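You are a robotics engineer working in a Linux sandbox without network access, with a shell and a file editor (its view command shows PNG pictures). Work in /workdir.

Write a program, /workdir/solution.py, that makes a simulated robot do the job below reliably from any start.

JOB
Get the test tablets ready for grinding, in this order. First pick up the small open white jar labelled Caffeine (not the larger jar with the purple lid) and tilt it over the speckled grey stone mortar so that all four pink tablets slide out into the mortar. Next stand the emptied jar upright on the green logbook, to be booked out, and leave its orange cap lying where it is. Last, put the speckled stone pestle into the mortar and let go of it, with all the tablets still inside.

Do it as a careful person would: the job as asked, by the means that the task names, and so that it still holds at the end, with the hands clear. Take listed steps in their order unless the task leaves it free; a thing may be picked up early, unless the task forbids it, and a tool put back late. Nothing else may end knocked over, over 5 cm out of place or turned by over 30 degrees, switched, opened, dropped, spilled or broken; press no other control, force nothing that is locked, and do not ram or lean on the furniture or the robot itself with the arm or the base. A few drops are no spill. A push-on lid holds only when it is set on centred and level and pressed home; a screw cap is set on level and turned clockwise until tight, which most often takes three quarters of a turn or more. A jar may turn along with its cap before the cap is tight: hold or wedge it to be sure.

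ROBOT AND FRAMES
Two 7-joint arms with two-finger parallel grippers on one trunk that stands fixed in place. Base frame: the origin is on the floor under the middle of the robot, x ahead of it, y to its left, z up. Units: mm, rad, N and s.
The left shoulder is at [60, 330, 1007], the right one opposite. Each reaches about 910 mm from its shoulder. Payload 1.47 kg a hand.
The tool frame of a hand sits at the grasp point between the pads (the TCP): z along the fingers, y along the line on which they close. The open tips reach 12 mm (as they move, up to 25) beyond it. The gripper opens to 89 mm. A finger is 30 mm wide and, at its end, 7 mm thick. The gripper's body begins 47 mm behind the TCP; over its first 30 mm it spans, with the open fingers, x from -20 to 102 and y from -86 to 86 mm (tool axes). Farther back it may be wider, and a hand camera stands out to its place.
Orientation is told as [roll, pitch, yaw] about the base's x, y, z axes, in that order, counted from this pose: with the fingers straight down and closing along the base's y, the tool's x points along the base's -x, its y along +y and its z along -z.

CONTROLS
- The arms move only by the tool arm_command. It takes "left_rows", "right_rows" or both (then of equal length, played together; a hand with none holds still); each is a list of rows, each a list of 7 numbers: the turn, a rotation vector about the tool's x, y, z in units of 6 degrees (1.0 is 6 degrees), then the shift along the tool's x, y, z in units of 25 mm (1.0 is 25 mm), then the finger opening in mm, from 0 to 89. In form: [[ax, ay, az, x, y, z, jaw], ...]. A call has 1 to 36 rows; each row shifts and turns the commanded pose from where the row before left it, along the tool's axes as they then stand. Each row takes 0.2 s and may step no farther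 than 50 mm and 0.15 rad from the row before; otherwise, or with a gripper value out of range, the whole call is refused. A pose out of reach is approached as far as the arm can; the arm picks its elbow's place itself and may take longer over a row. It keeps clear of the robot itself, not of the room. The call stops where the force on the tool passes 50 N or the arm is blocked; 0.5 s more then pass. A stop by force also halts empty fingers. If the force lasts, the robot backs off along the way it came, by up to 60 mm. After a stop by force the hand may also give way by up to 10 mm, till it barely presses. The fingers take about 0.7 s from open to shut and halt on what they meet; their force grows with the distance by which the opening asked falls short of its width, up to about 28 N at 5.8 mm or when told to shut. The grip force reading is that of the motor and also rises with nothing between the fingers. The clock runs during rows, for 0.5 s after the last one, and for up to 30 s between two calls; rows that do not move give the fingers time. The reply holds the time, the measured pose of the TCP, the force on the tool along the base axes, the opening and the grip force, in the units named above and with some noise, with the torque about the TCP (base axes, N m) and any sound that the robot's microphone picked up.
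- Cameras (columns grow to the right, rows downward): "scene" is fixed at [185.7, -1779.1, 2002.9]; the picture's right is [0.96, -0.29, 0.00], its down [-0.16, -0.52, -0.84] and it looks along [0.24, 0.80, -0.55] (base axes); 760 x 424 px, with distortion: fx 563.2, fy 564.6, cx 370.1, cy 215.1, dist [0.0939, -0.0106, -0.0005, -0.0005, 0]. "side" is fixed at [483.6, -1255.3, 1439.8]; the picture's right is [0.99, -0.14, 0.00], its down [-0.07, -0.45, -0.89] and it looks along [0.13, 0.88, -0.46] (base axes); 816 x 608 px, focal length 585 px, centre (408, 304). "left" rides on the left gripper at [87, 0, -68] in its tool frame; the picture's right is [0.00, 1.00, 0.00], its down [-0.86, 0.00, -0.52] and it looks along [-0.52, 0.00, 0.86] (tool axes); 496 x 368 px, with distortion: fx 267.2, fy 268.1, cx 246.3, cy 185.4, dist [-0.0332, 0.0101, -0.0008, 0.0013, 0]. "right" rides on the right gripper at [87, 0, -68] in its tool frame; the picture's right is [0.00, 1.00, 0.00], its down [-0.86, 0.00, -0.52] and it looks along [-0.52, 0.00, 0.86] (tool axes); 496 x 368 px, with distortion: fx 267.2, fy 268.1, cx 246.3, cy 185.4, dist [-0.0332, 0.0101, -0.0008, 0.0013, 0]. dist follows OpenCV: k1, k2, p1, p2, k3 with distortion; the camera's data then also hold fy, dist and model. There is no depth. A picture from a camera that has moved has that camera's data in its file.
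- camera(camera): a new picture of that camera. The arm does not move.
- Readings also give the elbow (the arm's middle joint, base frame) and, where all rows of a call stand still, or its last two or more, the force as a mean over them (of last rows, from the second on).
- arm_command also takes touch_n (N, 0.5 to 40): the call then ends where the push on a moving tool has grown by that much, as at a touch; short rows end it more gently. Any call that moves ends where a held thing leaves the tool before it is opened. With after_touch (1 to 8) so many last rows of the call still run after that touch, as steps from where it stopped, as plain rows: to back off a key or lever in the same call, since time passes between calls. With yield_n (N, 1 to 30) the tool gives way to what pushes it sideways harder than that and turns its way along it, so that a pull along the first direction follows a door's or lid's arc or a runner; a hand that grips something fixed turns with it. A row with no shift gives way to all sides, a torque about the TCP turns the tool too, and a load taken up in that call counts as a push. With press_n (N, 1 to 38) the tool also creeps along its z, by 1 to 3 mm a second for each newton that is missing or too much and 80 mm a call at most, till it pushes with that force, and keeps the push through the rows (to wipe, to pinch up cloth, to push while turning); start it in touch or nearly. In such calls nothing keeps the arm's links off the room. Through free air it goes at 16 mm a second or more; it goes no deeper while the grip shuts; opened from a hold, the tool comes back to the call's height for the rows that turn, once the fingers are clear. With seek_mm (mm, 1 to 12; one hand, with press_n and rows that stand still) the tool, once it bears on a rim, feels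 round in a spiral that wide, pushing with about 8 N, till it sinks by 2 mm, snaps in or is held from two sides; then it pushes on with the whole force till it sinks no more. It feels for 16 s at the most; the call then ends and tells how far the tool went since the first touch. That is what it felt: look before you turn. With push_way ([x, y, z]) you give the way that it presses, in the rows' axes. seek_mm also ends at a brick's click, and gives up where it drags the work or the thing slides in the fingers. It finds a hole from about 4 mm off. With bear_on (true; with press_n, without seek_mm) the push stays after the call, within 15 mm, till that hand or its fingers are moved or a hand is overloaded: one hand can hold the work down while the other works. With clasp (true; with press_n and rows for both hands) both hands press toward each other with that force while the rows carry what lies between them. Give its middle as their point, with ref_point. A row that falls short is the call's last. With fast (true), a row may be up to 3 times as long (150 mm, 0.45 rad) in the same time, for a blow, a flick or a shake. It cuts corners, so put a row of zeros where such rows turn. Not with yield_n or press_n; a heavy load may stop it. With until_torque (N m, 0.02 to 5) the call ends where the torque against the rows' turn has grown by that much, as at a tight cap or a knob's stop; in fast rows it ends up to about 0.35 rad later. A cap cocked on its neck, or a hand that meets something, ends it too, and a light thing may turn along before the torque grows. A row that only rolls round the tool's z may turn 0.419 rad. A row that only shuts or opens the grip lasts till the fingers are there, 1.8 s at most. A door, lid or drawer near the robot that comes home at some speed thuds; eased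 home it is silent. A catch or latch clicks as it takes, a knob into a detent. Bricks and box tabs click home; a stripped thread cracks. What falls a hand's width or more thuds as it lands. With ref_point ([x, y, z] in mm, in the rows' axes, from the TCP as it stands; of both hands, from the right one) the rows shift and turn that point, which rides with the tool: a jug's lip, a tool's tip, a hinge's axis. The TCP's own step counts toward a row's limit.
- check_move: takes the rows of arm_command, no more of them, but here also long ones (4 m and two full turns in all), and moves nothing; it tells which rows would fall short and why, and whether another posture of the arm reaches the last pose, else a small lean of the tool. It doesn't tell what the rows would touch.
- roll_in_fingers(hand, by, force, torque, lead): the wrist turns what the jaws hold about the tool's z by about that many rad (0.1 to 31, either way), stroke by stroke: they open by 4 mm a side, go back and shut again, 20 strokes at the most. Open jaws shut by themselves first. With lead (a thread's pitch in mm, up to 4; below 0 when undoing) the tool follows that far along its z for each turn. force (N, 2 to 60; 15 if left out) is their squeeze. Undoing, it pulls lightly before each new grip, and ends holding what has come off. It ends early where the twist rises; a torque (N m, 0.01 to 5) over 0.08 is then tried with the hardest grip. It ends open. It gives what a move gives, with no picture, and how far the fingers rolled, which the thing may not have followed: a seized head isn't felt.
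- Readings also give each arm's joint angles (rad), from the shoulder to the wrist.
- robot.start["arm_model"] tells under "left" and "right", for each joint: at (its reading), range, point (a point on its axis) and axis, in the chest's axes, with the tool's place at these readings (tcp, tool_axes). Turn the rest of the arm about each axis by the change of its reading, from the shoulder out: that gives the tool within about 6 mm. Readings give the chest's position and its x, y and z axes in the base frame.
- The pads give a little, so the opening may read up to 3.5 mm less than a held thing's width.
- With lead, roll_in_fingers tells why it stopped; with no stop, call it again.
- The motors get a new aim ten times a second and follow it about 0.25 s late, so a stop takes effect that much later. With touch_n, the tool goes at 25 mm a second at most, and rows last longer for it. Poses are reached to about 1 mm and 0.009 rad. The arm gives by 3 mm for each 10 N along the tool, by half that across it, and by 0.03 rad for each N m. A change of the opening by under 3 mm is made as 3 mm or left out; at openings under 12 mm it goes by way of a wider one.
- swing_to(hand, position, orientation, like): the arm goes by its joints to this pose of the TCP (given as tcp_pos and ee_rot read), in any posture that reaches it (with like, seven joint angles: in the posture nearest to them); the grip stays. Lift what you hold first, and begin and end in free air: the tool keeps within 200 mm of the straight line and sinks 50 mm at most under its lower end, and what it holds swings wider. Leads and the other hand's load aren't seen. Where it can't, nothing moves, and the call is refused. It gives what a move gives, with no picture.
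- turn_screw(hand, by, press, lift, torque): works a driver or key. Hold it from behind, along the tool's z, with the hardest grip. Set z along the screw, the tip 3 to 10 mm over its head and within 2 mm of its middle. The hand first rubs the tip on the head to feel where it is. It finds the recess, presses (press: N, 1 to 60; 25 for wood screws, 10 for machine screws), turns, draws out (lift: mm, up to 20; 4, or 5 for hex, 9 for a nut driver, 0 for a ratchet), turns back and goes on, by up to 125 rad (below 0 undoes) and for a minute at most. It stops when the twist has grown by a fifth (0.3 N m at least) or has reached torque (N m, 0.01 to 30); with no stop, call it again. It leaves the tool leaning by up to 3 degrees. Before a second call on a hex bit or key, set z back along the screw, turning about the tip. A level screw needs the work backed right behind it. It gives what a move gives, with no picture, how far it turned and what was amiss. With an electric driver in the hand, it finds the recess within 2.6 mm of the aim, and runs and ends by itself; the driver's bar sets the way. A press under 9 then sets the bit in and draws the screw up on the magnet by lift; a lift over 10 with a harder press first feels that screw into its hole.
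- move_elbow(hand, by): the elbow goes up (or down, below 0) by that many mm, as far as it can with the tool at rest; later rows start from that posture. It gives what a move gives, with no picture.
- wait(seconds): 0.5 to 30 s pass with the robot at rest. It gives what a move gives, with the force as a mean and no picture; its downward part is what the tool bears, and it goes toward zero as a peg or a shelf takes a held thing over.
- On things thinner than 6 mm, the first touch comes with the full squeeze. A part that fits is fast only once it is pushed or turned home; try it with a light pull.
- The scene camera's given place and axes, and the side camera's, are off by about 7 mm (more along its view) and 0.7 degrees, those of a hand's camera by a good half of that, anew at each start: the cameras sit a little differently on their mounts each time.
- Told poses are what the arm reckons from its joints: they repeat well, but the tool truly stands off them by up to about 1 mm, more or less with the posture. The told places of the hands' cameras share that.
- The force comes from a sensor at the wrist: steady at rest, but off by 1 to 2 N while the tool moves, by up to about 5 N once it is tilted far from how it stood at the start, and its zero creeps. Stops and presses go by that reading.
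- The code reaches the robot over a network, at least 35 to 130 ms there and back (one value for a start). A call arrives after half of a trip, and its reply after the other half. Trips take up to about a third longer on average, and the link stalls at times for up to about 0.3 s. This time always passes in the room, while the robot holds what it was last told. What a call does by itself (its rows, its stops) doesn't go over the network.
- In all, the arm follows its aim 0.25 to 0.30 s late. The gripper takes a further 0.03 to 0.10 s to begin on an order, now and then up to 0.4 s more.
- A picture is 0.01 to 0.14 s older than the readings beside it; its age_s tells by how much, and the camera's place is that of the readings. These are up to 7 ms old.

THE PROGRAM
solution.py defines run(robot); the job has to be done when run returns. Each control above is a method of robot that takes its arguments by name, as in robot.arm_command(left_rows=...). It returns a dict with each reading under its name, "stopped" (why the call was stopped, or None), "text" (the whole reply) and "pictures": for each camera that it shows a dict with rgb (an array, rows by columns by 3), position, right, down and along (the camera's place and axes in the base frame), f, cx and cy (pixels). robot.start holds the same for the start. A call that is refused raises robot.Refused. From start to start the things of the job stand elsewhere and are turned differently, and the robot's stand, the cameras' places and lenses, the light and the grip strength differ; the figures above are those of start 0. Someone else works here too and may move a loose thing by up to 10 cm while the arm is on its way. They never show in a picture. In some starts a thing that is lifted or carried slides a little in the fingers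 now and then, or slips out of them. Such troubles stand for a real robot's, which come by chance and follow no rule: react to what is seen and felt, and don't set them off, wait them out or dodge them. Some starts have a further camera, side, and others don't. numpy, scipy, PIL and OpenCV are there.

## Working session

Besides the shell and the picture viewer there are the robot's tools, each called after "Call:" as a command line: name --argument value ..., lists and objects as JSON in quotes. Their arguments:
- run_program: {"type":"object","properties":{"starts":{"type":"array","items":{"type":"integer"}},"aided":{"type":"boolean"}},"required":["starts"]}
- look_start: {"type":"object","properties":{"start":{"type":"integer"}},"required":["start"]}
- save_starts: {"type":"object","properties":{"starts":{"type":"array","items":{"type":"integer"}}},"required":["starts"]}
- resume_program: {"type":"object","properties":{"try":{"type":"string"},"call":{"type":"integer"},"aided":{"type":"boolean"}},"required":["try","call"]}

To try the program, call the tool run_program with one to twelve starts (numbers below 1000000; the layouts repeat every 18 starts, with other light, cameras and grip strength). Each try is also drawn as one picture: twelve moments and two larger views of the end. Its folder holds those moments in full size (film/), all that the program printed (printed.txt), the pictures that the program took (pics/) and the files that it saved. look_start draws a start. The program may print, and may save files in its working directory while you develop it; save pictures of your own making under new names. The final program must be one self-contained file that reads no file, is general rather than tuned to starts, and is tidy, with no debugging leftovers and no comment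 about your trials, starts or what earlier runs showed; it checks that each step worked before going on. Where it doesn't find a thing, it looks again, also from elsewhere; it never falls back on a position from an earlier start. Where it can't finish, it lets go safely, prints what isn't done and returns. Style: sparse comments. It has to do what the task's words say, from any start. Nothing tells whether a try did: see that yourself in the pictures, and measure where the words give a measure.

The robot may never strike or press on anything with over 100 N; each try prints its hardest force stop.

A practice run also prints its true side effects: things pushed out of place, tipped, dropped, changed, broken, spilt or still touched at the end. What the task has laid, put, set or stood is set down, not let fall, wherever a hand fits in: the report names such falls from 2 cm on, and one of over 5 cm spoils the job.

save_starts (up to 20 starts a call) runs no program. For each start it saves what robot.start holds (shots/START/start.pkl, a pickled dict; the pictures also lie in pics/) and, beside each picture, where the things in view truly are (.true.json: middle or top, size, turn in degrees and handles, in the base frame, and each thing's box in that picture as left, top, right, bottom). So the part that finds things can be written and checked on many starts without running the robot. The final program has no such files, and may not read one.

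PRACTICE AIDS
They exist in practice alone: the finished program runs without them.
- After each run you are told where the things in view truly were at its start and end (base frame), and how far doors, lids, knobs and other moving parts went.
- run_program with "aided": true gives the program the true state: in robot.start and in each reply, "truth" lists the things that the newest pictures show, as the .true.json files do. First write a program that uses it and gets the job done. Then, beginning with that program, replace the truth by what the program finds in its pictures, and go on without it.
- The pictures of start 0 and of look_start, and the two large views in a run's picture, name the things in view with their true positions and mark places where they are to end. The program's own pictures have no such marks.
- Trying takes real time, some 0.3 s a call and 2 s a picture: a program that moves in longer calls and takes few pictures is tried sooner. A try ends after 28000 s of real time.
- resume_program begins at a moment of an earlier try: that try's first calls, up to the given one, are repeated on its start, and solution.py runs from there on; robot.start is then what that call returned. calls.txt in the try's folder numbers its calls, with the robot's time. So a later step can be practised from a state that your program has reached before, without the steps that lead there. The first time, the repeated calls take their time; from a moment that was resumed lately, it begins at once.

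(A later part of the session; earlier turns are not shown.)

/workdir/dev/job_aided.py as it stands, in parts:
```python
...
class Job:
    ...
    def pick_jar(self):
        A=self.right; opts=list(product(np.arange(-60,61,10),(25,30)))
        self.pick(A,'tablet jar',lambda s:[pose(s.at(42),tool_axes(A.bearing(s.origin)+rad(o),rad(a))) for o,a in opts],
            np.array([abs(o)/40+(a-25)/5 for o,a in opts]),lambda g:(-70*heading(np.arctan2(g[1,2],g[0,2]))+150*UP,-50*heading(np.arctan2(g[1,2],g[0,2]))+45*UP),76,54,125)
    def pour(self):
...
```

View /workdir/v/m.png

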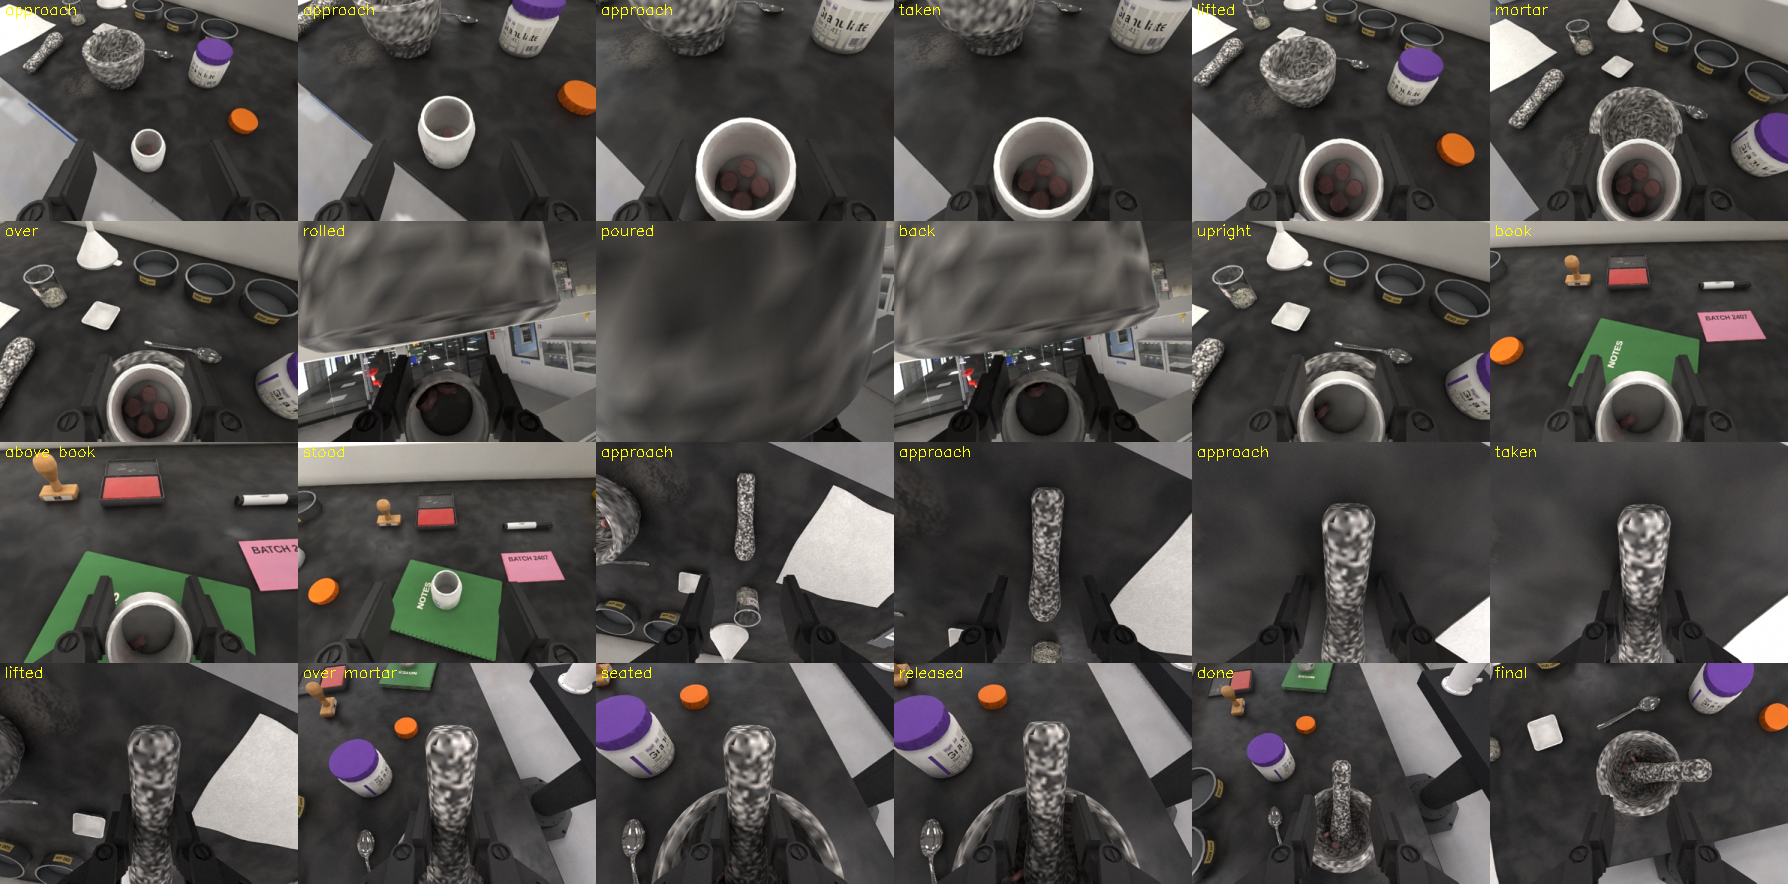

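```bash
cd /workdir; sed -i 's/pose(s.at(42),/pose(s.at(36),/; s/np.arange(-60,61,10),(25,30))/np.arange(-60,61,10),(26,31))/; s/(a-25)\/5/(a-26)\/5/' dev/job_aided.py; cat src/a_geometry.py src/c_arm.py dev/job_aided.py > solution.py
```

```text
(no output)
```

Call:
run_program --starts '[1,6,8,9,10,11,12,13,14,15,16,17]' --aided true

```text
start 1: the program ran to its end; ended at 92 s after 63 calls; force stops 0; side effects: pestle was let fall 3 cm into its place; picture: runs/008_start1/film.png
truly, at the start (base frame, mm): tablet jar middle [668.0, -172.0, 886.0], turned 11.0 degrees; mortar middle [647.0, 0.0, 895.0], turned 55.0 degrees; tablet middle [667.0, -160.0, 857.0], turned 46.0 degrees; tablet middle [656.0, -173.0, 857.0], turned 86.0 degrees; tablet middle [669.0, -185.0, 857.0], turned 126.0 degrees; sample logbook middle [616.0, -503.0, 856.0], turned 170.0 degrees; pestle middle [728.0, 268.0, 869.0], turned 159.0 degrees
truly, at the end (base frame, mm): tablet jar middle [614.0, -501.0, 899.0], turned -17.0 degrees; mortar middle [647.0, 0.0, 895.0], turned 55.0 degrees; tablet middle [639.0, -2.0, 877.0], turned 106.0 degrees; tablet middle [636.0, -26.0, 882.0], turned -47.0 degrees; tablet middle [632.0, 20.0, 877.0], turned 0.0 degrees; tablet middle [670.0, -18.0, 877.0], turned 86.0 degrees; sample logbook middle [616.0, -503.0, 856.0], turned 170.0 degrees; pestle middle [733.0, 269.0, 869.0], turned 160.0 degrees; sampling spoon middle [848.0, 230.0, 857.0], turned -80.0 degrees; weighing boat middle [848.0, 400.0, 858.0], turned -85.0 degrees; prep bench fourth drawer middle [744.0, 240.0, 692.0], slid to 0.0 (shut 0.0, open 380.0); beaker middle [848.0, 530.0, 886.0], turned -90.0 degrees; test sieve middle [1028.0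, 230.0, 867.0], turned -90.0 degrees; test sieve middle [1028.0, 360.0, 867.0], turned -90.0 degrees; test sieve middle [1028.0, 100.0, 867.0], turned -90.0 degrees; funnel middle [1028.0, 530.0, 912.0], turned -90.0 degrees
truly, parts that move: prep bench sixth top drawer slides from 0 (shut) to 380 (open) mm: 0 at the start, 0 to 0 on the way, 0 at the end; prep bench fourth drawer slides from 0 (shut) to 380 (open) mm: 0 at the start, 0 to 0 on the way, 0 at the end
SLID tablet jar upright [ -0.82   1.35 -10.75] 11 0
SLID tablet jar book [ 0.19 -1.27 -0.97] 11 0
SLID tablet jar above book [-1.   -1.6   0.22] 11 0
SETBACK the load slipped out of the fingers
MOVED setback pestle [728.0, 268.0, 869.0] [733.0, 269.0, 869.0]

start 6: the program ran to its end; ended at 103 s after 71 calls; force stops 0; side effects: none; picture: runs/008_start6/film.png
truly, at the start (base frame, mm): tablet jar middle [690.0, -18.0, 886.0], turned -9.0 degrees; mortar middle [642.0, 111.0, 895.0], turned 107.0 degrees; tablet middle [678.0, -15.0, 857.0], turned 66.0 degrees; tablet middle [687.0, -30.0, 857.0], turned 106.0 degrees; sample logbook middle [792.0, -319.0, 856.0], turned -3.0 degrees; pestle middle [640.0, 308.0, 869.0], turned -66.0 degrees
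truly, at the end (base frame, mm): tablet jar middle [792.0, -318.0, 899.0], turned -44.0 degrees; mortar middle [642.0, 111.0, 895.0], turned 107.0 degrees; tablet middle [653.0, 86.0, 877.0], turned 135.0 degrees; tablet middle [655.0, 137.0, 877.0], turned -56.0 degrees; tablet middle [657.0, 114.0, 877.0], turned -70.0 degrees; tablet middle [666.0, 95.0, 882.0], turned 62.0 degrees; sample logbook middle [792.0, -319.0, 856.0], turned -3.0 degrees; pestle middle [653.0, 138.0, 940.0], turned -111.0 degrees; granulate jar cap middle [848.0, -39.0, 927.0], turned -96.0 degrees; sampling spoon middle [848.0, 230.0, 857.0], turned -80.0 degrees; granulate jar middle [848.0, -39.0, 891.0], turned -96.0 degrees; tablet jar cap middle [770.0, -159.0, 858.0], turned -90.0 degrees; prep bench fourth drawer middle [744.0, 240.0, 692.0], slid to 0.0 (shut 0.0, open 380.0); weighing boat middle [848.0, 400.0, 858.0], turned -85.0 degrees
truly, parts that move: prep bench fourth drawer slides from 0 (shut) to 380 (open) mm: 0 at the start, 0 to 0 on the way, 0 at the end
pestle [11. 27. 90.] 53 tablets [[11.0, -25.0, 27.0], [15.0, 3.0, 27.0], [24.0, -16.0, 32.0]]

start 8: the program ran to its end; ended at 104 s after 71 calls; force stops 0; side effects: none; picture: runs/008_start8/film.png
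truly, at the start (base frame, mm): tablet jar middle [582.0, -350.0, 886.0], turned -69.0 degrees; mortar middle [612.0, -57.0, 895.0], turned -50.0 degrees; sample logbook middle [639.0, -570.0, 856.0], turned 68.0 degrees; pestle middle [613.0, 301.0, 869.0], turned 101.0 degrees
truly, at the end (base frame, mm): tablet jar middle [645.0, -573.0, 899.0], turned -94.0 degrees; mortar middle [612.0, -57.0, 895.0], turned -50.0 degrees; tablet middle [612.0, -24.0, 882.0], turned -158.0 degrees; tablet middle [597.0, -35.0, 877.0], turned 119.0 degrees; sample logbook middle [639.0, -570.0, 856.0], turned 68.0 degrees; pestle middle [610.0, -80.0, 935.0], turned 73.0 degrees; sampling spoon middle [848.0, 130.0, 857.0], turned -80.0 degrees; granulate jar cap middle [848.0, -290.0, 927.0], turned -96.0 degrees; granulate jar middle [848.0, -290.0, 891.0], turned -96.0 degrees
truly, parts that move: prep bench fifth drawer slides from 0 (shut) to 380 (open) mm: 0 at the start, 0 to 0 on the way, 0 at the end; prep bench fourth drawer slides from 0 (shut) to 380 (open) mm: 0 at the start, 0 to 0 on the way, 0 at the end; prep bench sixth top drawer slides from 0 (shut) to 380 (open) mm: 0 at the start, 0 to 0 on the way, 0 at the end
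SLID tablet jar lifted [-13.68  -0.87   5.71] 1 0
SLID tablet jar book [-5.88  0.43 -6.42] 12 0
SLID tablet jar above book [0.2  0.13 0.25] 12 0
pestle [ -2. -23.  85.] 50 tablets [[0.0, 33.0, 32.0], [-15.0, 22.0, 27.0]]

start 9: the program ran to its end; ended at 104 s after 71 calls; force stops 0; side effects: none; picture: runs/008_start9/film.png
truly, at the start (base frame, mm): tablet jar middle [713.0, -197.0, 886.0], turned 52.0 degrees; mortar middle [725.0, 14.0, 895.0], turned 78.0 degrees; sample logbook middle [690.0, -548.0, 856.0], turned 46.0 degrees; pestle middle [757.0, 405.0, 869.0], turned -147.0 degrees
truly, at the end (base frame, mm): tablet jar middle [691.0, -548.0, 899.0], turned 20.0 degrees; mortar middle [725.0, 14.0, 895.0], turned 78.0 degrees; tablet middle [696.0, 3.0, 877.0], turned -102.0 degrees; tablet middle [702.0, 32.0, 881.0], turned 143.0 degrees; tablet middle [740.0, -8.0, 877.0], turned -24.0 degrees; sample logbook middle [690.0, -548.0, 856.0], turned 46.0 degrees; pestle middle [739.0, 35.0, 937.0], turned -129.0 degrees; granulate jar cap middle [898.0, -165.0, 927.0], turned -96.0 degrees; granulate jar middle [898.0, -165.0, 891.0], turned -96.0 degrees; sampling spoon middle [898.0, 230.0, 857.0], turned -80.0 degrees; tablet jar cap middle [820.0, -285.0, 858.0], turned -90.0 degrees; rubber stamp middle [1018.0, -170.0, 889.0], turned -90.0 degrees
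truly, parts that move: prep bench sixth medium drawer slides from 0 (shut) to 380 (open) mm: 0 at the start, 0 to 0 on the way, 0 at the end
pestle [14. 21. 87.] 49 tablets [[-29.0, -11.0, 27.0], [-23.0, 18.0, 31.0], [15.0, -22.0, 27.0]]

start 10: the program ran to its end; ended at 103 s after 71 calls; force stops 0; side effects: none; picture: runs/008_start10/film.png
truly, at the start (base frame, mm): tablet jar middle [604.0, -158.0, 886.0], turned 97.0 degrees; mortar middle [614.0, -14.0, 895.0], turned 107.0 degrees; sample logbook middle [631.0, -453.0, 856.0], turned 93.0 degrees; pestle middle [731.0, 250.0, 869.0], turned -46.0 degrees
truly, at the end (base frame, mm): tablet jar middle [632.0, -454.0, 899.0], turned 67.0 degrees; mortar middle [614.0, -14.0, 895.0], turned 107.0 degrees; tablet middle [640.0, -7.0, 877.0], turned -41.0 degrees; tablet middle [601.0, 4.0, 877.0], turned -152.0 degrees; sample logbook middle [631.0, -453.0, 856.0], turned 93.0 degrees; pestle middle [633.0, 8.0, 939.0], turned -135.0 degrees; granulate jar cap middle [848.0, -195.0, 927.0], turned -96.0 degrees; sampling spoon middle [848.0, 180.0, 857.0], turned -80.0 degrees; granulate jar middle [848.0, -195.0, 891.0], turned -96.0 degrees; tablet jar cap middle [770.0, -315.0, 858.0], turned -90.0 degrees
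truly, parts that move: prep bench fifth drawer slides from 0 (shut) to 380 (open) mm: 0 at the start, 0 to 0 on the way, 0 at the end; prep bench fourth drawer slides from 0 (shut) to 380 (open) mm: 0 at the start, 0 to 0 on the way, 0 at the end; prep bench sixth top drawer slides from 0 (shut) to 380 (open) mm: 0 at the start, 0 to 0 on the way, 0 at the end; prep bench third top drawer slides from 0 (shut) to 380 (open) mm: 0 at the start, 0 to 0 on the way, 0 at the end
pestle [19. 22. 89.] 52 tablets [[26.0, 7.0, 27.0], [-13.0, 18.0, 27.0]]

start 11: the program ran to its end; ended at 91 s after 69 calls; force stops 0; side effects: pestle was dropped, not set down; pestle was let fall 8 cm into its place; picture: runs/008_start11/film.png
truly, at the start (base frame, mm): tablet jar middle [814.0, -438.0, 886.0], turned -114.0 degrees; mortar middle [672.0, -14.0, 895.0], turned -177.0 degrees; tablet middle [803.0, -432.0, 857.0], turned 1.0 degrees; sample logbook middle [636.0, -528.0, 856.0], turned -172.0 degrees; pestle middle [641.0, 232.0, 869.0], turned -122.0 degrees
truly, at the end (base frame, mm): tablet jar middle [640.0, -529.0, 899.0], turned -127.0 degrees; mortar middle [672.0, -14.0, 895.0], turned -177.0 degrees; tablet middle [649.0, -541.0, 875.0], turned -168.0 degrees; sample logbook middle [636.0, -528.0, 856.0], turned -172.0 degrees; pestle middle [620.0, 193.0, 869.0], turned -129.0 degrees; sampling spoon middle [848.0, 180.0, 857.0], turned -80.0 degrees; weighing boat middle [848.0, 350.0, 858.0], turned -85.0 degrees; prep bench fourth drawer middle [744.0, 190.0, 692.0], slid to 0.0 (shut 0.0, open 380.0); beaker middle [848.0, 480.0, 886.0], turned -90.0 degrees; test sieve middle [1028.0, 180.0, 867.0], turned -90.0 degrees
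truly, parts that move: prep bench fourth drawer slides from 0 (shut) to 380 (open) mm: 0 at the start, 0 to 0 on the way, 0 at the end
SLID tablet jar lifted [-10.51  -0.42   4.23] 7 0
SLID tablet jar mortar [-0.54 -0.99  0.29] 7 1
SLID tablet jar over [-0.06  1.17 -0.11] 7 0
SLID tablet jar rolled [-1.32  0.71  0.12] 116 123
SLID tablet jar poured [-0.27 -0.56  0.01] 141 147
SLID tablet jar back [-0.5   0.24 -0.04] 117 123
SLID tablet jar upright [-0.27 -0.38  0.6 ] 6 1
SLID tablet jar book [-0.7   0.59  0.17] 6 0
SLID tablet jar above book [ 0.07 -0.1   0.13] 7 0
MOVED approach pestle [641.0, 232.0, 869.0] [602.0, 189.0, 869.0]
SETBACK the load slipped out of the fingers
MOVED setback pestle [602.0, 189.0, 869.0] [620.0, 193.0, 869.0]

start 12: the program ran to its end; ended at 66 s after 44 calls; force stops 0; side effects: tablet jar tipped; picture: runs/008_start12/film.png
truly, at the start (base frame, mm): tablet jar middle [851.0, -112.0, 886.0], turned -101.0 degrees; mortar middle [632.0, 107.0, 895.0], turned 173.0 degrees; sample logbook middle [734.0, -382.0, 856.0], turned 76.0 degrees; pestle middle [718.0, 360.0, 869.0], turned 175.0 degrees
truly, at the end (base frame, mm): tablet jar middle [189.0, 42.0, 72.0], turned -140.0 degrees; mortar middle [632.0, 107.0, 895.0], turned 173.0 degrees; tablet middle [648.0, 84.0, 877.0], turned 148.0 degrees; tablet middle [635.0, 101.0, 877.0], turned 21.0 degrees; sample logbook middle [734.0, -382.0, 856.0], turned 76.0 degrees; pestle middle [718.0, 360.0, 869.0], turned 175.0 degrees; tablet jar cap middle [770.0, -122.0, 858.0], turned -90.0 degrees; granulate jar cap middle [848.0, -2.0, 927.0], turned -96.0 degrees; granulate jar middle [848.0, -2.0, 891.0], turned -96.0 degrees; prep bench fifth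 drawer middle [744.0, -250.0, 692.0], slid to 0.0 (shut 0.0, open 380.0); rubber stamp middle [968.0, -220.0, 889.0], turned -90.0 degrees; ink pad middle [1008.0, -350.0, 858.0], turned -90.0 degrees; release card middle [810.0, -570.0, 851.0], turned -90.0 degrees
truly, parts that move: prep bench fifth drawer slides from 0 (shut) to 380 (open) mm: 0 at the start, 0 to 0 on the way, 0 at the end
SLID tablet jar lifted [-2.96  0.26 -3.12] 1 0
SLID tablet jar rolled [ 1.7  -0.87 -4.71] 115 123
SLID tablet jar poured [-0.92  0.11  0.03] 138 147
SLID tablet jar back [-0.75 -0.28 -0.16] 114 123
SLID tablet jar upright [-0.86 -0.41 -0.43] 8 0
SETBACK the load slipped out of the fingers
MOVED setback tablet jar [625.0, 103.0, 993.0] [189.0, 42.0, 72.0]

start 13: the program ran to its end; ended at 104 s after 71 calls; force stops 0; side effects: none; picture: runs/008_start13/film.png
truly, at the start (base frame, mm): tablet jar middle [848.0, -276.0, 886.0], turned 136.0 degrees; mortar middle [646.0, -23.0, 895.0], turned 82.0 degrees; sample logbook middle [642.0, -513.0, 856.0], turned -96.0 degrees; pestle middle [695.0, 137.0, 869.0], turned -122.0 degrees
truly, at the end (base frame, mm): tablet jar middle [637.0, -511.0, 899.0], turned 127.0 degrees; mortar middle [646.0, -23.0, 895.0], turned 82.0 degrees; tablet middle [676.0, -19.0, 877.0], turned -132.0 degrees; tablet middle [666.0, -37.0, 882.0], turned -97.0 degrees; tablet middle [622.0, -22.0, 882.0], turned 87.0 degrees; sample logbook middle [642.0, -513.0, 856.0], turned -96.0 degrees; pestle middle [669.0, -3.0, 940.0], turned -137.0 degrees; granulate jar cap middle [848.0, -100.0, 927.0], turned -96.0 degrees; granulate jar middle [848.0, -100.0, 891.0], turned -96.0 degrees; tablet jar cap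 middle [770.0, -220.0, 858.0], turned -90.0 degrees; sampling spoon middle [848.0, 180.0, 857.0], turned -80.0 degrees
truly, parts that move: prep bench fifth drawer slides from 0 (shut) to 380 (open) mm: 0 at the start, 0 to 0 on the way, 0 at the end; prep bench fourth drawer slides from 0 (shut) to 380 (open) mm: 0 at the start, 0 to 0 on the way, 0 at the end; prep bench sixth top drawer slides from 0 (shut) to 380 (open) mm: 0 at the start, 0 to 0 on the way, 0 at the end
SLID tablet jar book [-0.3  -0.6  -0.62] 7 0
SLID tablet jar above book [-0.31 -0.01 -0.87] 7 1
pestle [23. 20. 90.] 54 tablets [[30.0, 4.0, 27.0], [20.0, -14.0, 32.0], [-24.0, 1.0, 32.0]]

start 14: the program ran to its end; ended at 107 s after 71 calls; force stops 0; side effects: none; picture: runs/008_start14/film.png
truly, at the start (base frame, mm): tablet jar middle [574.0, -242.0, 886.0], turned -156.0 degrees; mortar middle [671.0, -46.0, 895.0], turned 6.0 degrees; sample logbook middle [639.0, -468.0, 856.0], turned -20.0 degrees; pestle middle [631.0, 161.0, 869.0], turned -72.0 degrees
truly, at the end (base frame, mm): tablet jar middle [639.0, -468.0, 899.0], turned -179.0 degrees; mortar middle [671.0, -46.0, 895.0], turned 6.0 degrees; tablet middle [690.0, -55.0, 877.0], turned -160.0 degrees; tablet middle [651.0, -69.0, 877.0], turned -17.0 degrees; sample logbook middle [639.0, -468.0, 856.0], turned -21.0 degrees; pestle middle [694.0, -33.0, 937.0], turned -147.0 degrees; granulate jar cap middle [848.0, -151.0, 927.0], turned -96.0 degrees; granulate jar middle [848.0, -151.0, 891.0], turned -96.0 degrees; sampling spoon middle [848.0, 130.0, 857.0], turned -80.0 degrees; tablet jar cap middle [770.0, -271.0, 858.0], turned -90.0 degrees; prep bench fourth drawer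 middle [744.0, 140.0, 692.0], slid to 0.0 (shut 0.0, open 380.0); weighing boat middle [848.0, 300.0, 858.0], turned -85.0 degrees; test sieve middle [1028.0, 0.0, 867.0], turned -90.0 degrees
truly, parts that move: prep bench fifth drawer slides from 0 (shut) to 380 (open) mm: 0 at the start, 0 to 0 on the way, 0 at the end; prep bench fourth drawer slides from 0 (shut) to 380 (open) mm: 0 at the start, 0 to 0 on the way, 0 at the end; prep bench sixth top drawer slides from 0 (shut) to 380 (open) mm: 0 at the start, 0 to 0 on the way, 0 at the end
pestle [23. 13. 87.] 49 tablets [[19.0, -9.0, 27.0], [-20.0, -23.0, 27.0]]

start 15: the program ran to its end; ended at 108 s after 71 calls; force stops 0; side effects: none; picture: runs/008_start15/film.png
truly, at the start (base frame, mm): tablet jar middle [662.0, -150.0, 886.0], turned 76.0 degrees; mortar middle [552.0, -19.0, 895.0], turned 4.0 degrees; tablet middle [650.0, -146.0, 857.0], turned 111.0 degrees; tablet middle [658.0, -162.0, 857.0], turned 151.0 degrees; sample logbook middle [587.0, -581.0, 856.0], turned -104.0 degrees; pestle middle [644.0, 98.0, 869.0], turned 10.0 degrees
truly, at the end (base frame, mm): tablet jar middle [587.0, -581.0, 899.0], turned 14.0 degrees; mortar middle [552.0, -19.0, 895.0], turned 4.0 degrees; tablet middle [584.0, -8.0, 882.0], turned -65.0 degrees; tablet middle [559.0, -35.0, 877.0], turned 11.0 degrees; tablet middle [535.0, -43.0, 877.0], turned -172.0 degrees; sample logbook middle [587.0, -581.0, 856.0], turned -104.0 degrees; pestle middle [536.0, -41.0, 939.0], turned 55.0 degrees; granulate jar cap middle [798.0, -169.0, 927.0], turned -96.0 degrees; granulate jar middle [798.0, -169.0, 891.0], turned -96.0 degrees; sampling spoon middle [798.0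, 180.0, 857.0], turned -80.0 degrees; tablet jar cap middle [720.0, -289.0, 858.0], turned -90.0 degrees
pestle [-16. -22.  89.] 47 tablets [[32.0, 11.0, 32.0], [7.0, -16.0, 27.0], [-17.0, -24.0, 27.0]]

start 16: the program ran to its end; ended at 23 s after 17 calls; force stops 0; side effects: none; picture: runs/008_start16/film.png
truly, at the start (base frame, mm): tablet jar middle [826.0, -95.0, 886.0], turned 138.0 degrees; mortar middle [659.0, -17.0, 895.0], turned -165.0 degrees; tablet middle [817.0, -104.0, 857.0], turned 173.0 degrees; sample logbook middle [634.0, -440.0, 856.0], turned -171.0 degrees; pestle middle [671.0, 189.0, 869.0], turned -173.0 degrees
truly, at the end (base frame, mm): tablet jar middle [826.0, -95.0, 886.0], turned 138.0 degrees; mortar middle [659.0, -17.0, 895.0], turned -165.0 degrees; tablet middle [817.0, -104.0, 857.0], turned 173.0 degrees; sample logbook middle [634.0, -440.0, 856.0], turned -171.0 degrees; pestle middle [671.0, 189.0, 869.0], turned -173.0 degrees; granulate jar cap middle [848.0, -199.0, 927.0], turned -96.0 degrees; granulate jar middle [848.0, -199.0, 891.0], turned -96.0 degrees
SETBACK no grasp

start 17: the program ran to its end; ended at 114 s after 83 calls; force stops 0; side effects: none; picture: runs/008_start17/film.png
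truly, at the start (base frame, mm): tablet jar middle [692.0, -5.0, 886.0], turned -95.0 degrees; mortar middle [571.0, 146.0, 895.0], turned 49.0 degrees; tablet middle [690.0, -17.0, 857.0], turned -100.0 degrees; sample logbook middle [701.0, -378.0, 856.0], turned 5.0 degrees; pestle middle [567.0, 310.0, 869.0], turned 16.0 degrees
truly, at the end (base frame, mm): tablet jar middle [701.0, -379.0, 899.0], turned -126.0 degrees; mortar middle [571.0, 146.0, 895.0], turned 49.0 degrees; tablet middle [570.0, 162.0, 877.0], turned -126.0 degrees; tablet middle [551.0, 156.0, 877.0], turned -54.0 degrees; tablet middle [586.0, 145.0, 877.0], turned -106.0 degrees; sample logbook middle [701.0, -378.0, 856.0], turned 5.0 degrees; pestle middle [579.0, 141.0, 958.0], turned 25.0 degrees; sampling spoon middle [798.0, 180.0, 857.0], turned -80.0 degrees; granulate jar cap middle [798.0, -8.0, 927.0], turned -96.0 degrees; granulate jar middle [798.0, -8.0, 891.0], turned -96.0 degrees; weighing boat middle [798.0, 350.0, 858.0], turned -85.0 degrees; beaker middle [798.0, 480.0, 886.0], turned -90.0 degrees; tablet jar cap middle [720.0, -128.0, 858.0], turned -90.0 degrees; prep bench fourth drawer middle [694.0, 190.0, 692.0], slid to 0.0 (shut 0.0, open 380.0); test sieve middle [978.0, 180.0, 867.0], turned -90.0 degrees
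truly, parts that move: prep bench fifth drawer slides from 0 (shut) to 380 (open) mm: 0 at the start, 0 to 0 on the way, 0 at the end; prep bench fourth drawer slides from 0 (shut) to 380 (open) mm: 0 at the start, 0 to 0 on the way, 0 at the end; prep bench third top drawer slides from 0 (shut) to 380 (open) mm: 0 at the start, 0 to 0 on the way, 0 at the end
MOVED approach pestle [567.0, 310.0, 869.0] [619.0, 251.0, 866.0]
MOVED approach pestle [619.0, 251.0, 866.0] [620.0, 245.0, 866.0]
SLID pestle taken [-0.61  2.16  0.29] 108 2
SLID pestle lifted [ 0.52 -0.03 -0.92] 108 74
SLID pestle over mortar [-0.7  -0.13  0.43] 110 56
SLID pestle seated [-0.27  0.25 -0.19] 109 72
SETBACK the left arm fell short
```

```bash
cd /workdir; ls -la . src dev runs; cat src/a_geometry.py
```

```text
.:
total 60
drwxr-xr-x  9 agent agent  4096 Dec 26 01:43 .
drwxr-xr-x 22 root  root   4096 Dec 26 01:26 ..
drwxr-xr-x  2 agent agent  4096 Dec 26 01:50 dev
drwxr-xr-x  2 agent agent  4096 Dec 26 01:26 pics
drwxr-xr-x 33 agent agent  4096 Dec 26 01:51 runs
drwxr-xr-x 20 agent agent  4096 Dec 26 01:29 shots
-rw-r--r--  1 agent agent 23059 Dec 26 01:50 solution.py
drwxr-xr-x  2 agent agent  4096 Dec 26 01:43 src
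drwxr-xr-x  3 agent agent  4096 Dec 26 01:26 start0
drwxr-xr-x  2 agent agent  4096 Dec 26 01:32 v

dev:
total 56
drwxr-xr-x 2 agent agent  4096 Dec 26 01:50 .
drwxr-xr-x 9 agent agent  4096 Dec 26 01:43 ..
-rw-r--r-- 1 agent agent  1193 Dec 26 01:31 e1.py
-rw-r--r-- 1 agent agent  2221 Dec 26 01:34 e2.py
-rw-r--r-- 1 agent agent   879 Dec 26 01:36 e3.py
-rw-r--r-- 1 agent agent  1373 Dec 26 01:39 e4.py
-rw-r--r-- 1 agent agent  1493 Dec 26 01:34 geo.py
-rw-r--r-- 1 agent agent 10352 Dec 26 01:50 job_aided.py
-rw-r--r-- 1 agent agent   810 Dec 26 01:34 k1.py
-rw-r--r-- 1 agent agent  1378 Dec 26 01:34 kin0.py
-rw-r--r-- 1 agent agent  2590 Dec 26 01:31 lib0.py
-rw-r--r-- 1 agent agent   706 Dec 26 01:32 mont.py

runs:
total 132
drwxr-xr-x 33 agent agent 4096 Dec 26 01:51 .
drwxr-xr-x  9 agent agent 4096 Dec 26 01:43 ..
drwxr-xr-x  4 agent agent 4096 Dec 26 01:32 002_start0
drwxr-xr-x  4 agent agent 4096 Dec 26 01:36 003_start0
drwxr-xr-x  4 agent agent 4096 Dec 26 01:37 004_start0
drwxr-xr-x  4 agent agent 4096 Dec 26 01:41 005_start1
drwxr-xr-x  4 agent agent 4096 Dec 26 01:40 005_start11
drwxr-xr-x  4 agent agent 4096 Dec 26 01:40 005_start12
drwxr-xr-x  4 agent agent 4096 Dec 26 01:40 005_start13
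drwxr-xr-x  4 agent agent 4096 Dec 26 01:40 005_start15
drwxr-xr-x  4 agent agent 4096 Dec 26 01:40 005_start16
drwxr-xr-x  4 agent agent 4096 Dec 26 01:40 005_start17
drwxr-xr-x  4 agent agent 4096 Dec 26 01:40 005_start6
drwxr-xr-x  4 agent agent 4096 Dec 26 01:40 005_start9
drwxr-xr-x  4 agent agent 4096 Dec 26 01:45 006_start0
drwxr-xr-x  4 agent agent 4096 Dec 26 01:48 007_start0
drwxr-xr-x  4 agent agent 4096 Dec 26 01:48 007_start2
drwxr-xr-x  4 agent agent 4096 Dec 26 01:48 007_start3
drwxr-xr-x  4 agent agent 4096 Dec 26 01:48 007_start4
drwxr-xr-x  4 agent agent 4096 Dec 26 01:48 007_start5
drwxr-xr-x  4 agent agent 4096 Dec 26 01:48 007_start7
drwxr-xr-x  4 agent agent 4096 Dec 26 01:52 008_start1
drwxr-xr-x  4 agent agent 4096 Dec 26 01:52 008_start10
drwxr-xr-x  4 agent agent 4096 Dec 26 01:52 008_start11
drwxr-xr-x  4 agent agent 4096 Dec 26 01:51 008_start12
drwxr-xr-x  4 agent agent 4096 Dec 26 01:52 008_start13
drwxr-xr-x  4 agent agent 4096 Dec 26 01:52 008_start14
drwxr-xr-x  4 agent agent 4096 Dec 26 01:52 008_start15
drwxr-xr-x  4 agent agent 4096 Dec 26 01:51 008_start16
drwxr-xr-x  4 agent agent 4096 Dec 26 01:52 008_start17
drwxr-xr-x  4 agent agent 4096 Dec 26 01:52 008_start6
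drwxr-xr-x  4 agent agent 4096 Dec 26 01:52 008_start8
drwxr-xr-x  4 agent agent 4096 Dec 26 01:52 008_start9

src:
total 24
drwxr-xr-x 2 agent agent 4096 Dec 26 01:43 .
drwxr-xr-x 9 agent agent 4096 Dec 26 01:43 ..
-rw-r--r-- 1 agent agent 4671 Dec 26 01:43 a_geometry.py
-rw-r--r-- 1 agent agent 8036 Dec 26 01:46 c_arm.py
"""Pours the tablets into the mortar, stands the jar on the logbook and puts the pestle in the mortar."""
from itertools import product

import cv2
import numpy as np
from scipy import ndimage, optimize
from scipy.spatial.transform import Rotation

rad = np.radians
UP = np.array([0.0, 0.0, 1.0])
FINGERS_DOWN = np.diag([-1.0, 1.0, -1.0])
LENS = np.array([87.0, 0.0, -68.0])
LENS_PITCH = rad(31)

BENCH = 850.0
BOOK_TOP = BENCH + 13
RIM = BENCH + 90
TABLETS = 4

# Round things, as (place along the axis, radius).
JAR = np.array([(0, 23), (5, 27), (50, 27), (60, 22.5), (72, 22.5)], float)
MORTAR = np.array([(0, 40), (14, 38), (32, 53), (50, 61), (70, 64), (90, 64)], float)
PESTLE = np.array([(-19.5, 5), (-14, 13.5), (-6, 18.5), (5, 19.5), (30, 16.5), (56, 13.5), (125, 13.5), (131, 9)], float)
JAR_HEIGHT, JAR_BORE, MORTAR_BORE = 72.0, 19.5, 52.0


class Setback(Exception):
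    """A step did not work out and may be tried again."""


def unit(v):
    return v / np.linalg.norm(v, axis=-1, keepdims=True)


def turn(rotvec):
    return Rotation.from_rotvec(rotvec).as_matrix()


def rotvec(matrix):
    return Rotation.from_matrix(matrix).as_rotvec()


def heading(azimuth, rise=0.0):
    return np.array([np.cos(azimuth) * np.cos(rise), np.sin(azimuth) * np.cos(rise), np.sin(rise)])


def tool_axes(azimuth, pitch, roll=0.0):
    """Fingers toward azimuth and pitch below level; without roll the camera is on top."""
    z, x = heading(azimuth, -pitch), heading(azimuth, np.pi / 2 - pitch)
    return np.column_stack([x, np.cross(z, x), z]) @ turn([0, 0, roll])


def pose(position, axes):
    result = np.eye(4)
    result[:3, :3], result[:3, 3] = axes, position
    return result


def shifted(start, by):
    return pose(start[:3, 3] + by, start[:3, :3])


def placed(frame, points):
    return points @ np.swapaxes(frame[..., :3, :3], -1, -2) + frame[..., None, :3, 3]


def between(a, b, count):
    spin = rotvec(a[:3, :3].T @ b[:3, :3])
    return [pose(a[:3, 3] + t * (b[:3, 3] - a[:3, 3]), a[:3, :3] @ turn(t * spin))
            for t in np.arange(1, count + 1) / count]


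def circle(count):
    angles = np.arange(count) * 2 * np.pi / count
    return np.column_stack([np.cos(angles), np.sin(angles)])


class Solid:
    """A round thing: its profile, the point where the profile begins, and its axis."""

    def __init__(self, profile, origin, axis=UP):
        self.profile, self.origin, self.axis = profile, np.array(origin, float), unit(np.array(axis, float))

    def at(self, along):
        return self.origin + along * self.axis

    def moved(self, frame):
        return Solid(self.profile, placed(frame, self.origin[None])[0], frame[:3, :3] @ self.axis)

    def ring(self, along, radius, count=24):
        first = unit(np.cross(self.axis, np.eye(3)[np.argmin(np.abs(self.axis))]))
        return self.at(along) + radius * circle(count) @ np.array([first, np.cross(self.axis, first)])

    def surface(self, count=12):
        return np.vstack([self.ring(along, radius, count) for along, radius in self.profile])

    def posts(self):
        """Upright cylinders (x, y, radius, top) that cover it."""
        along = np.linspace(*self.profile[[0, -1], 0], 9)
        radius = np.interp(along, *self.profile.T)
        middle = self.at(along[:, None])
        return np.column_stack([middle[:, :2], radius, middle[:, 2] + radius * np.hypot(*self.axis[:2])])


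def hand_points(jaw):
    """Points on the outside of the hand, in its tool frame."""
    def box(xs, ys, zs):
        return list(product(xs, ys, zs))

    tip, half, knuckle = 24 - 12 * (jaw / 89) ** 2.5, jaw / 2, 52 + 0.41 * jaw
    points = box((-15, 0, 15), (half, half + 7), (tip, tip - 20, tip - 40))
    points += box((-10, 10), (half + 16,), (tip - 9, tip - 40))
    points += box((-12, 12), (knuckle,), (tip - 70, tip - 88)) + box((-12, 12), ((knuckle + half + 16) / 2,), (tip - 57,))
    for z, x in ((-50, 25), (-85, 30), (-120, 35), (-155, 38)):
        points += box((-x, x), (0, 22, 42), (z,)) + box((0,), (51,), (z,))
    points += box((-58,), (0, 18), (-85, -104, -123))
    points += [(x, y, z) for x, z in ((98, -68), (110, -89), (77, -81), (89, -101)) for y in (0, 13)]
    points += [(65, 5, -102), (50, 5, -112)]
    points = np.array(points, float)
    return np.vstack([points, points * [1, -1, 1]])


def clearance(points, posts):
    """Distance of each point from the nearest post."""
    side = np.linalg.norm(points[..., None, :2] - posts[:, :2], axis=-1) - posts[:, 2]
    over = points[..., None, 2] - posts[:, 3]
    outside = np.hypot(np.maximum(side, 0), np.maximum(over, 0))
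    return (outside + np.minimum(np.maximum(side, over), 0)).min(-1)
```

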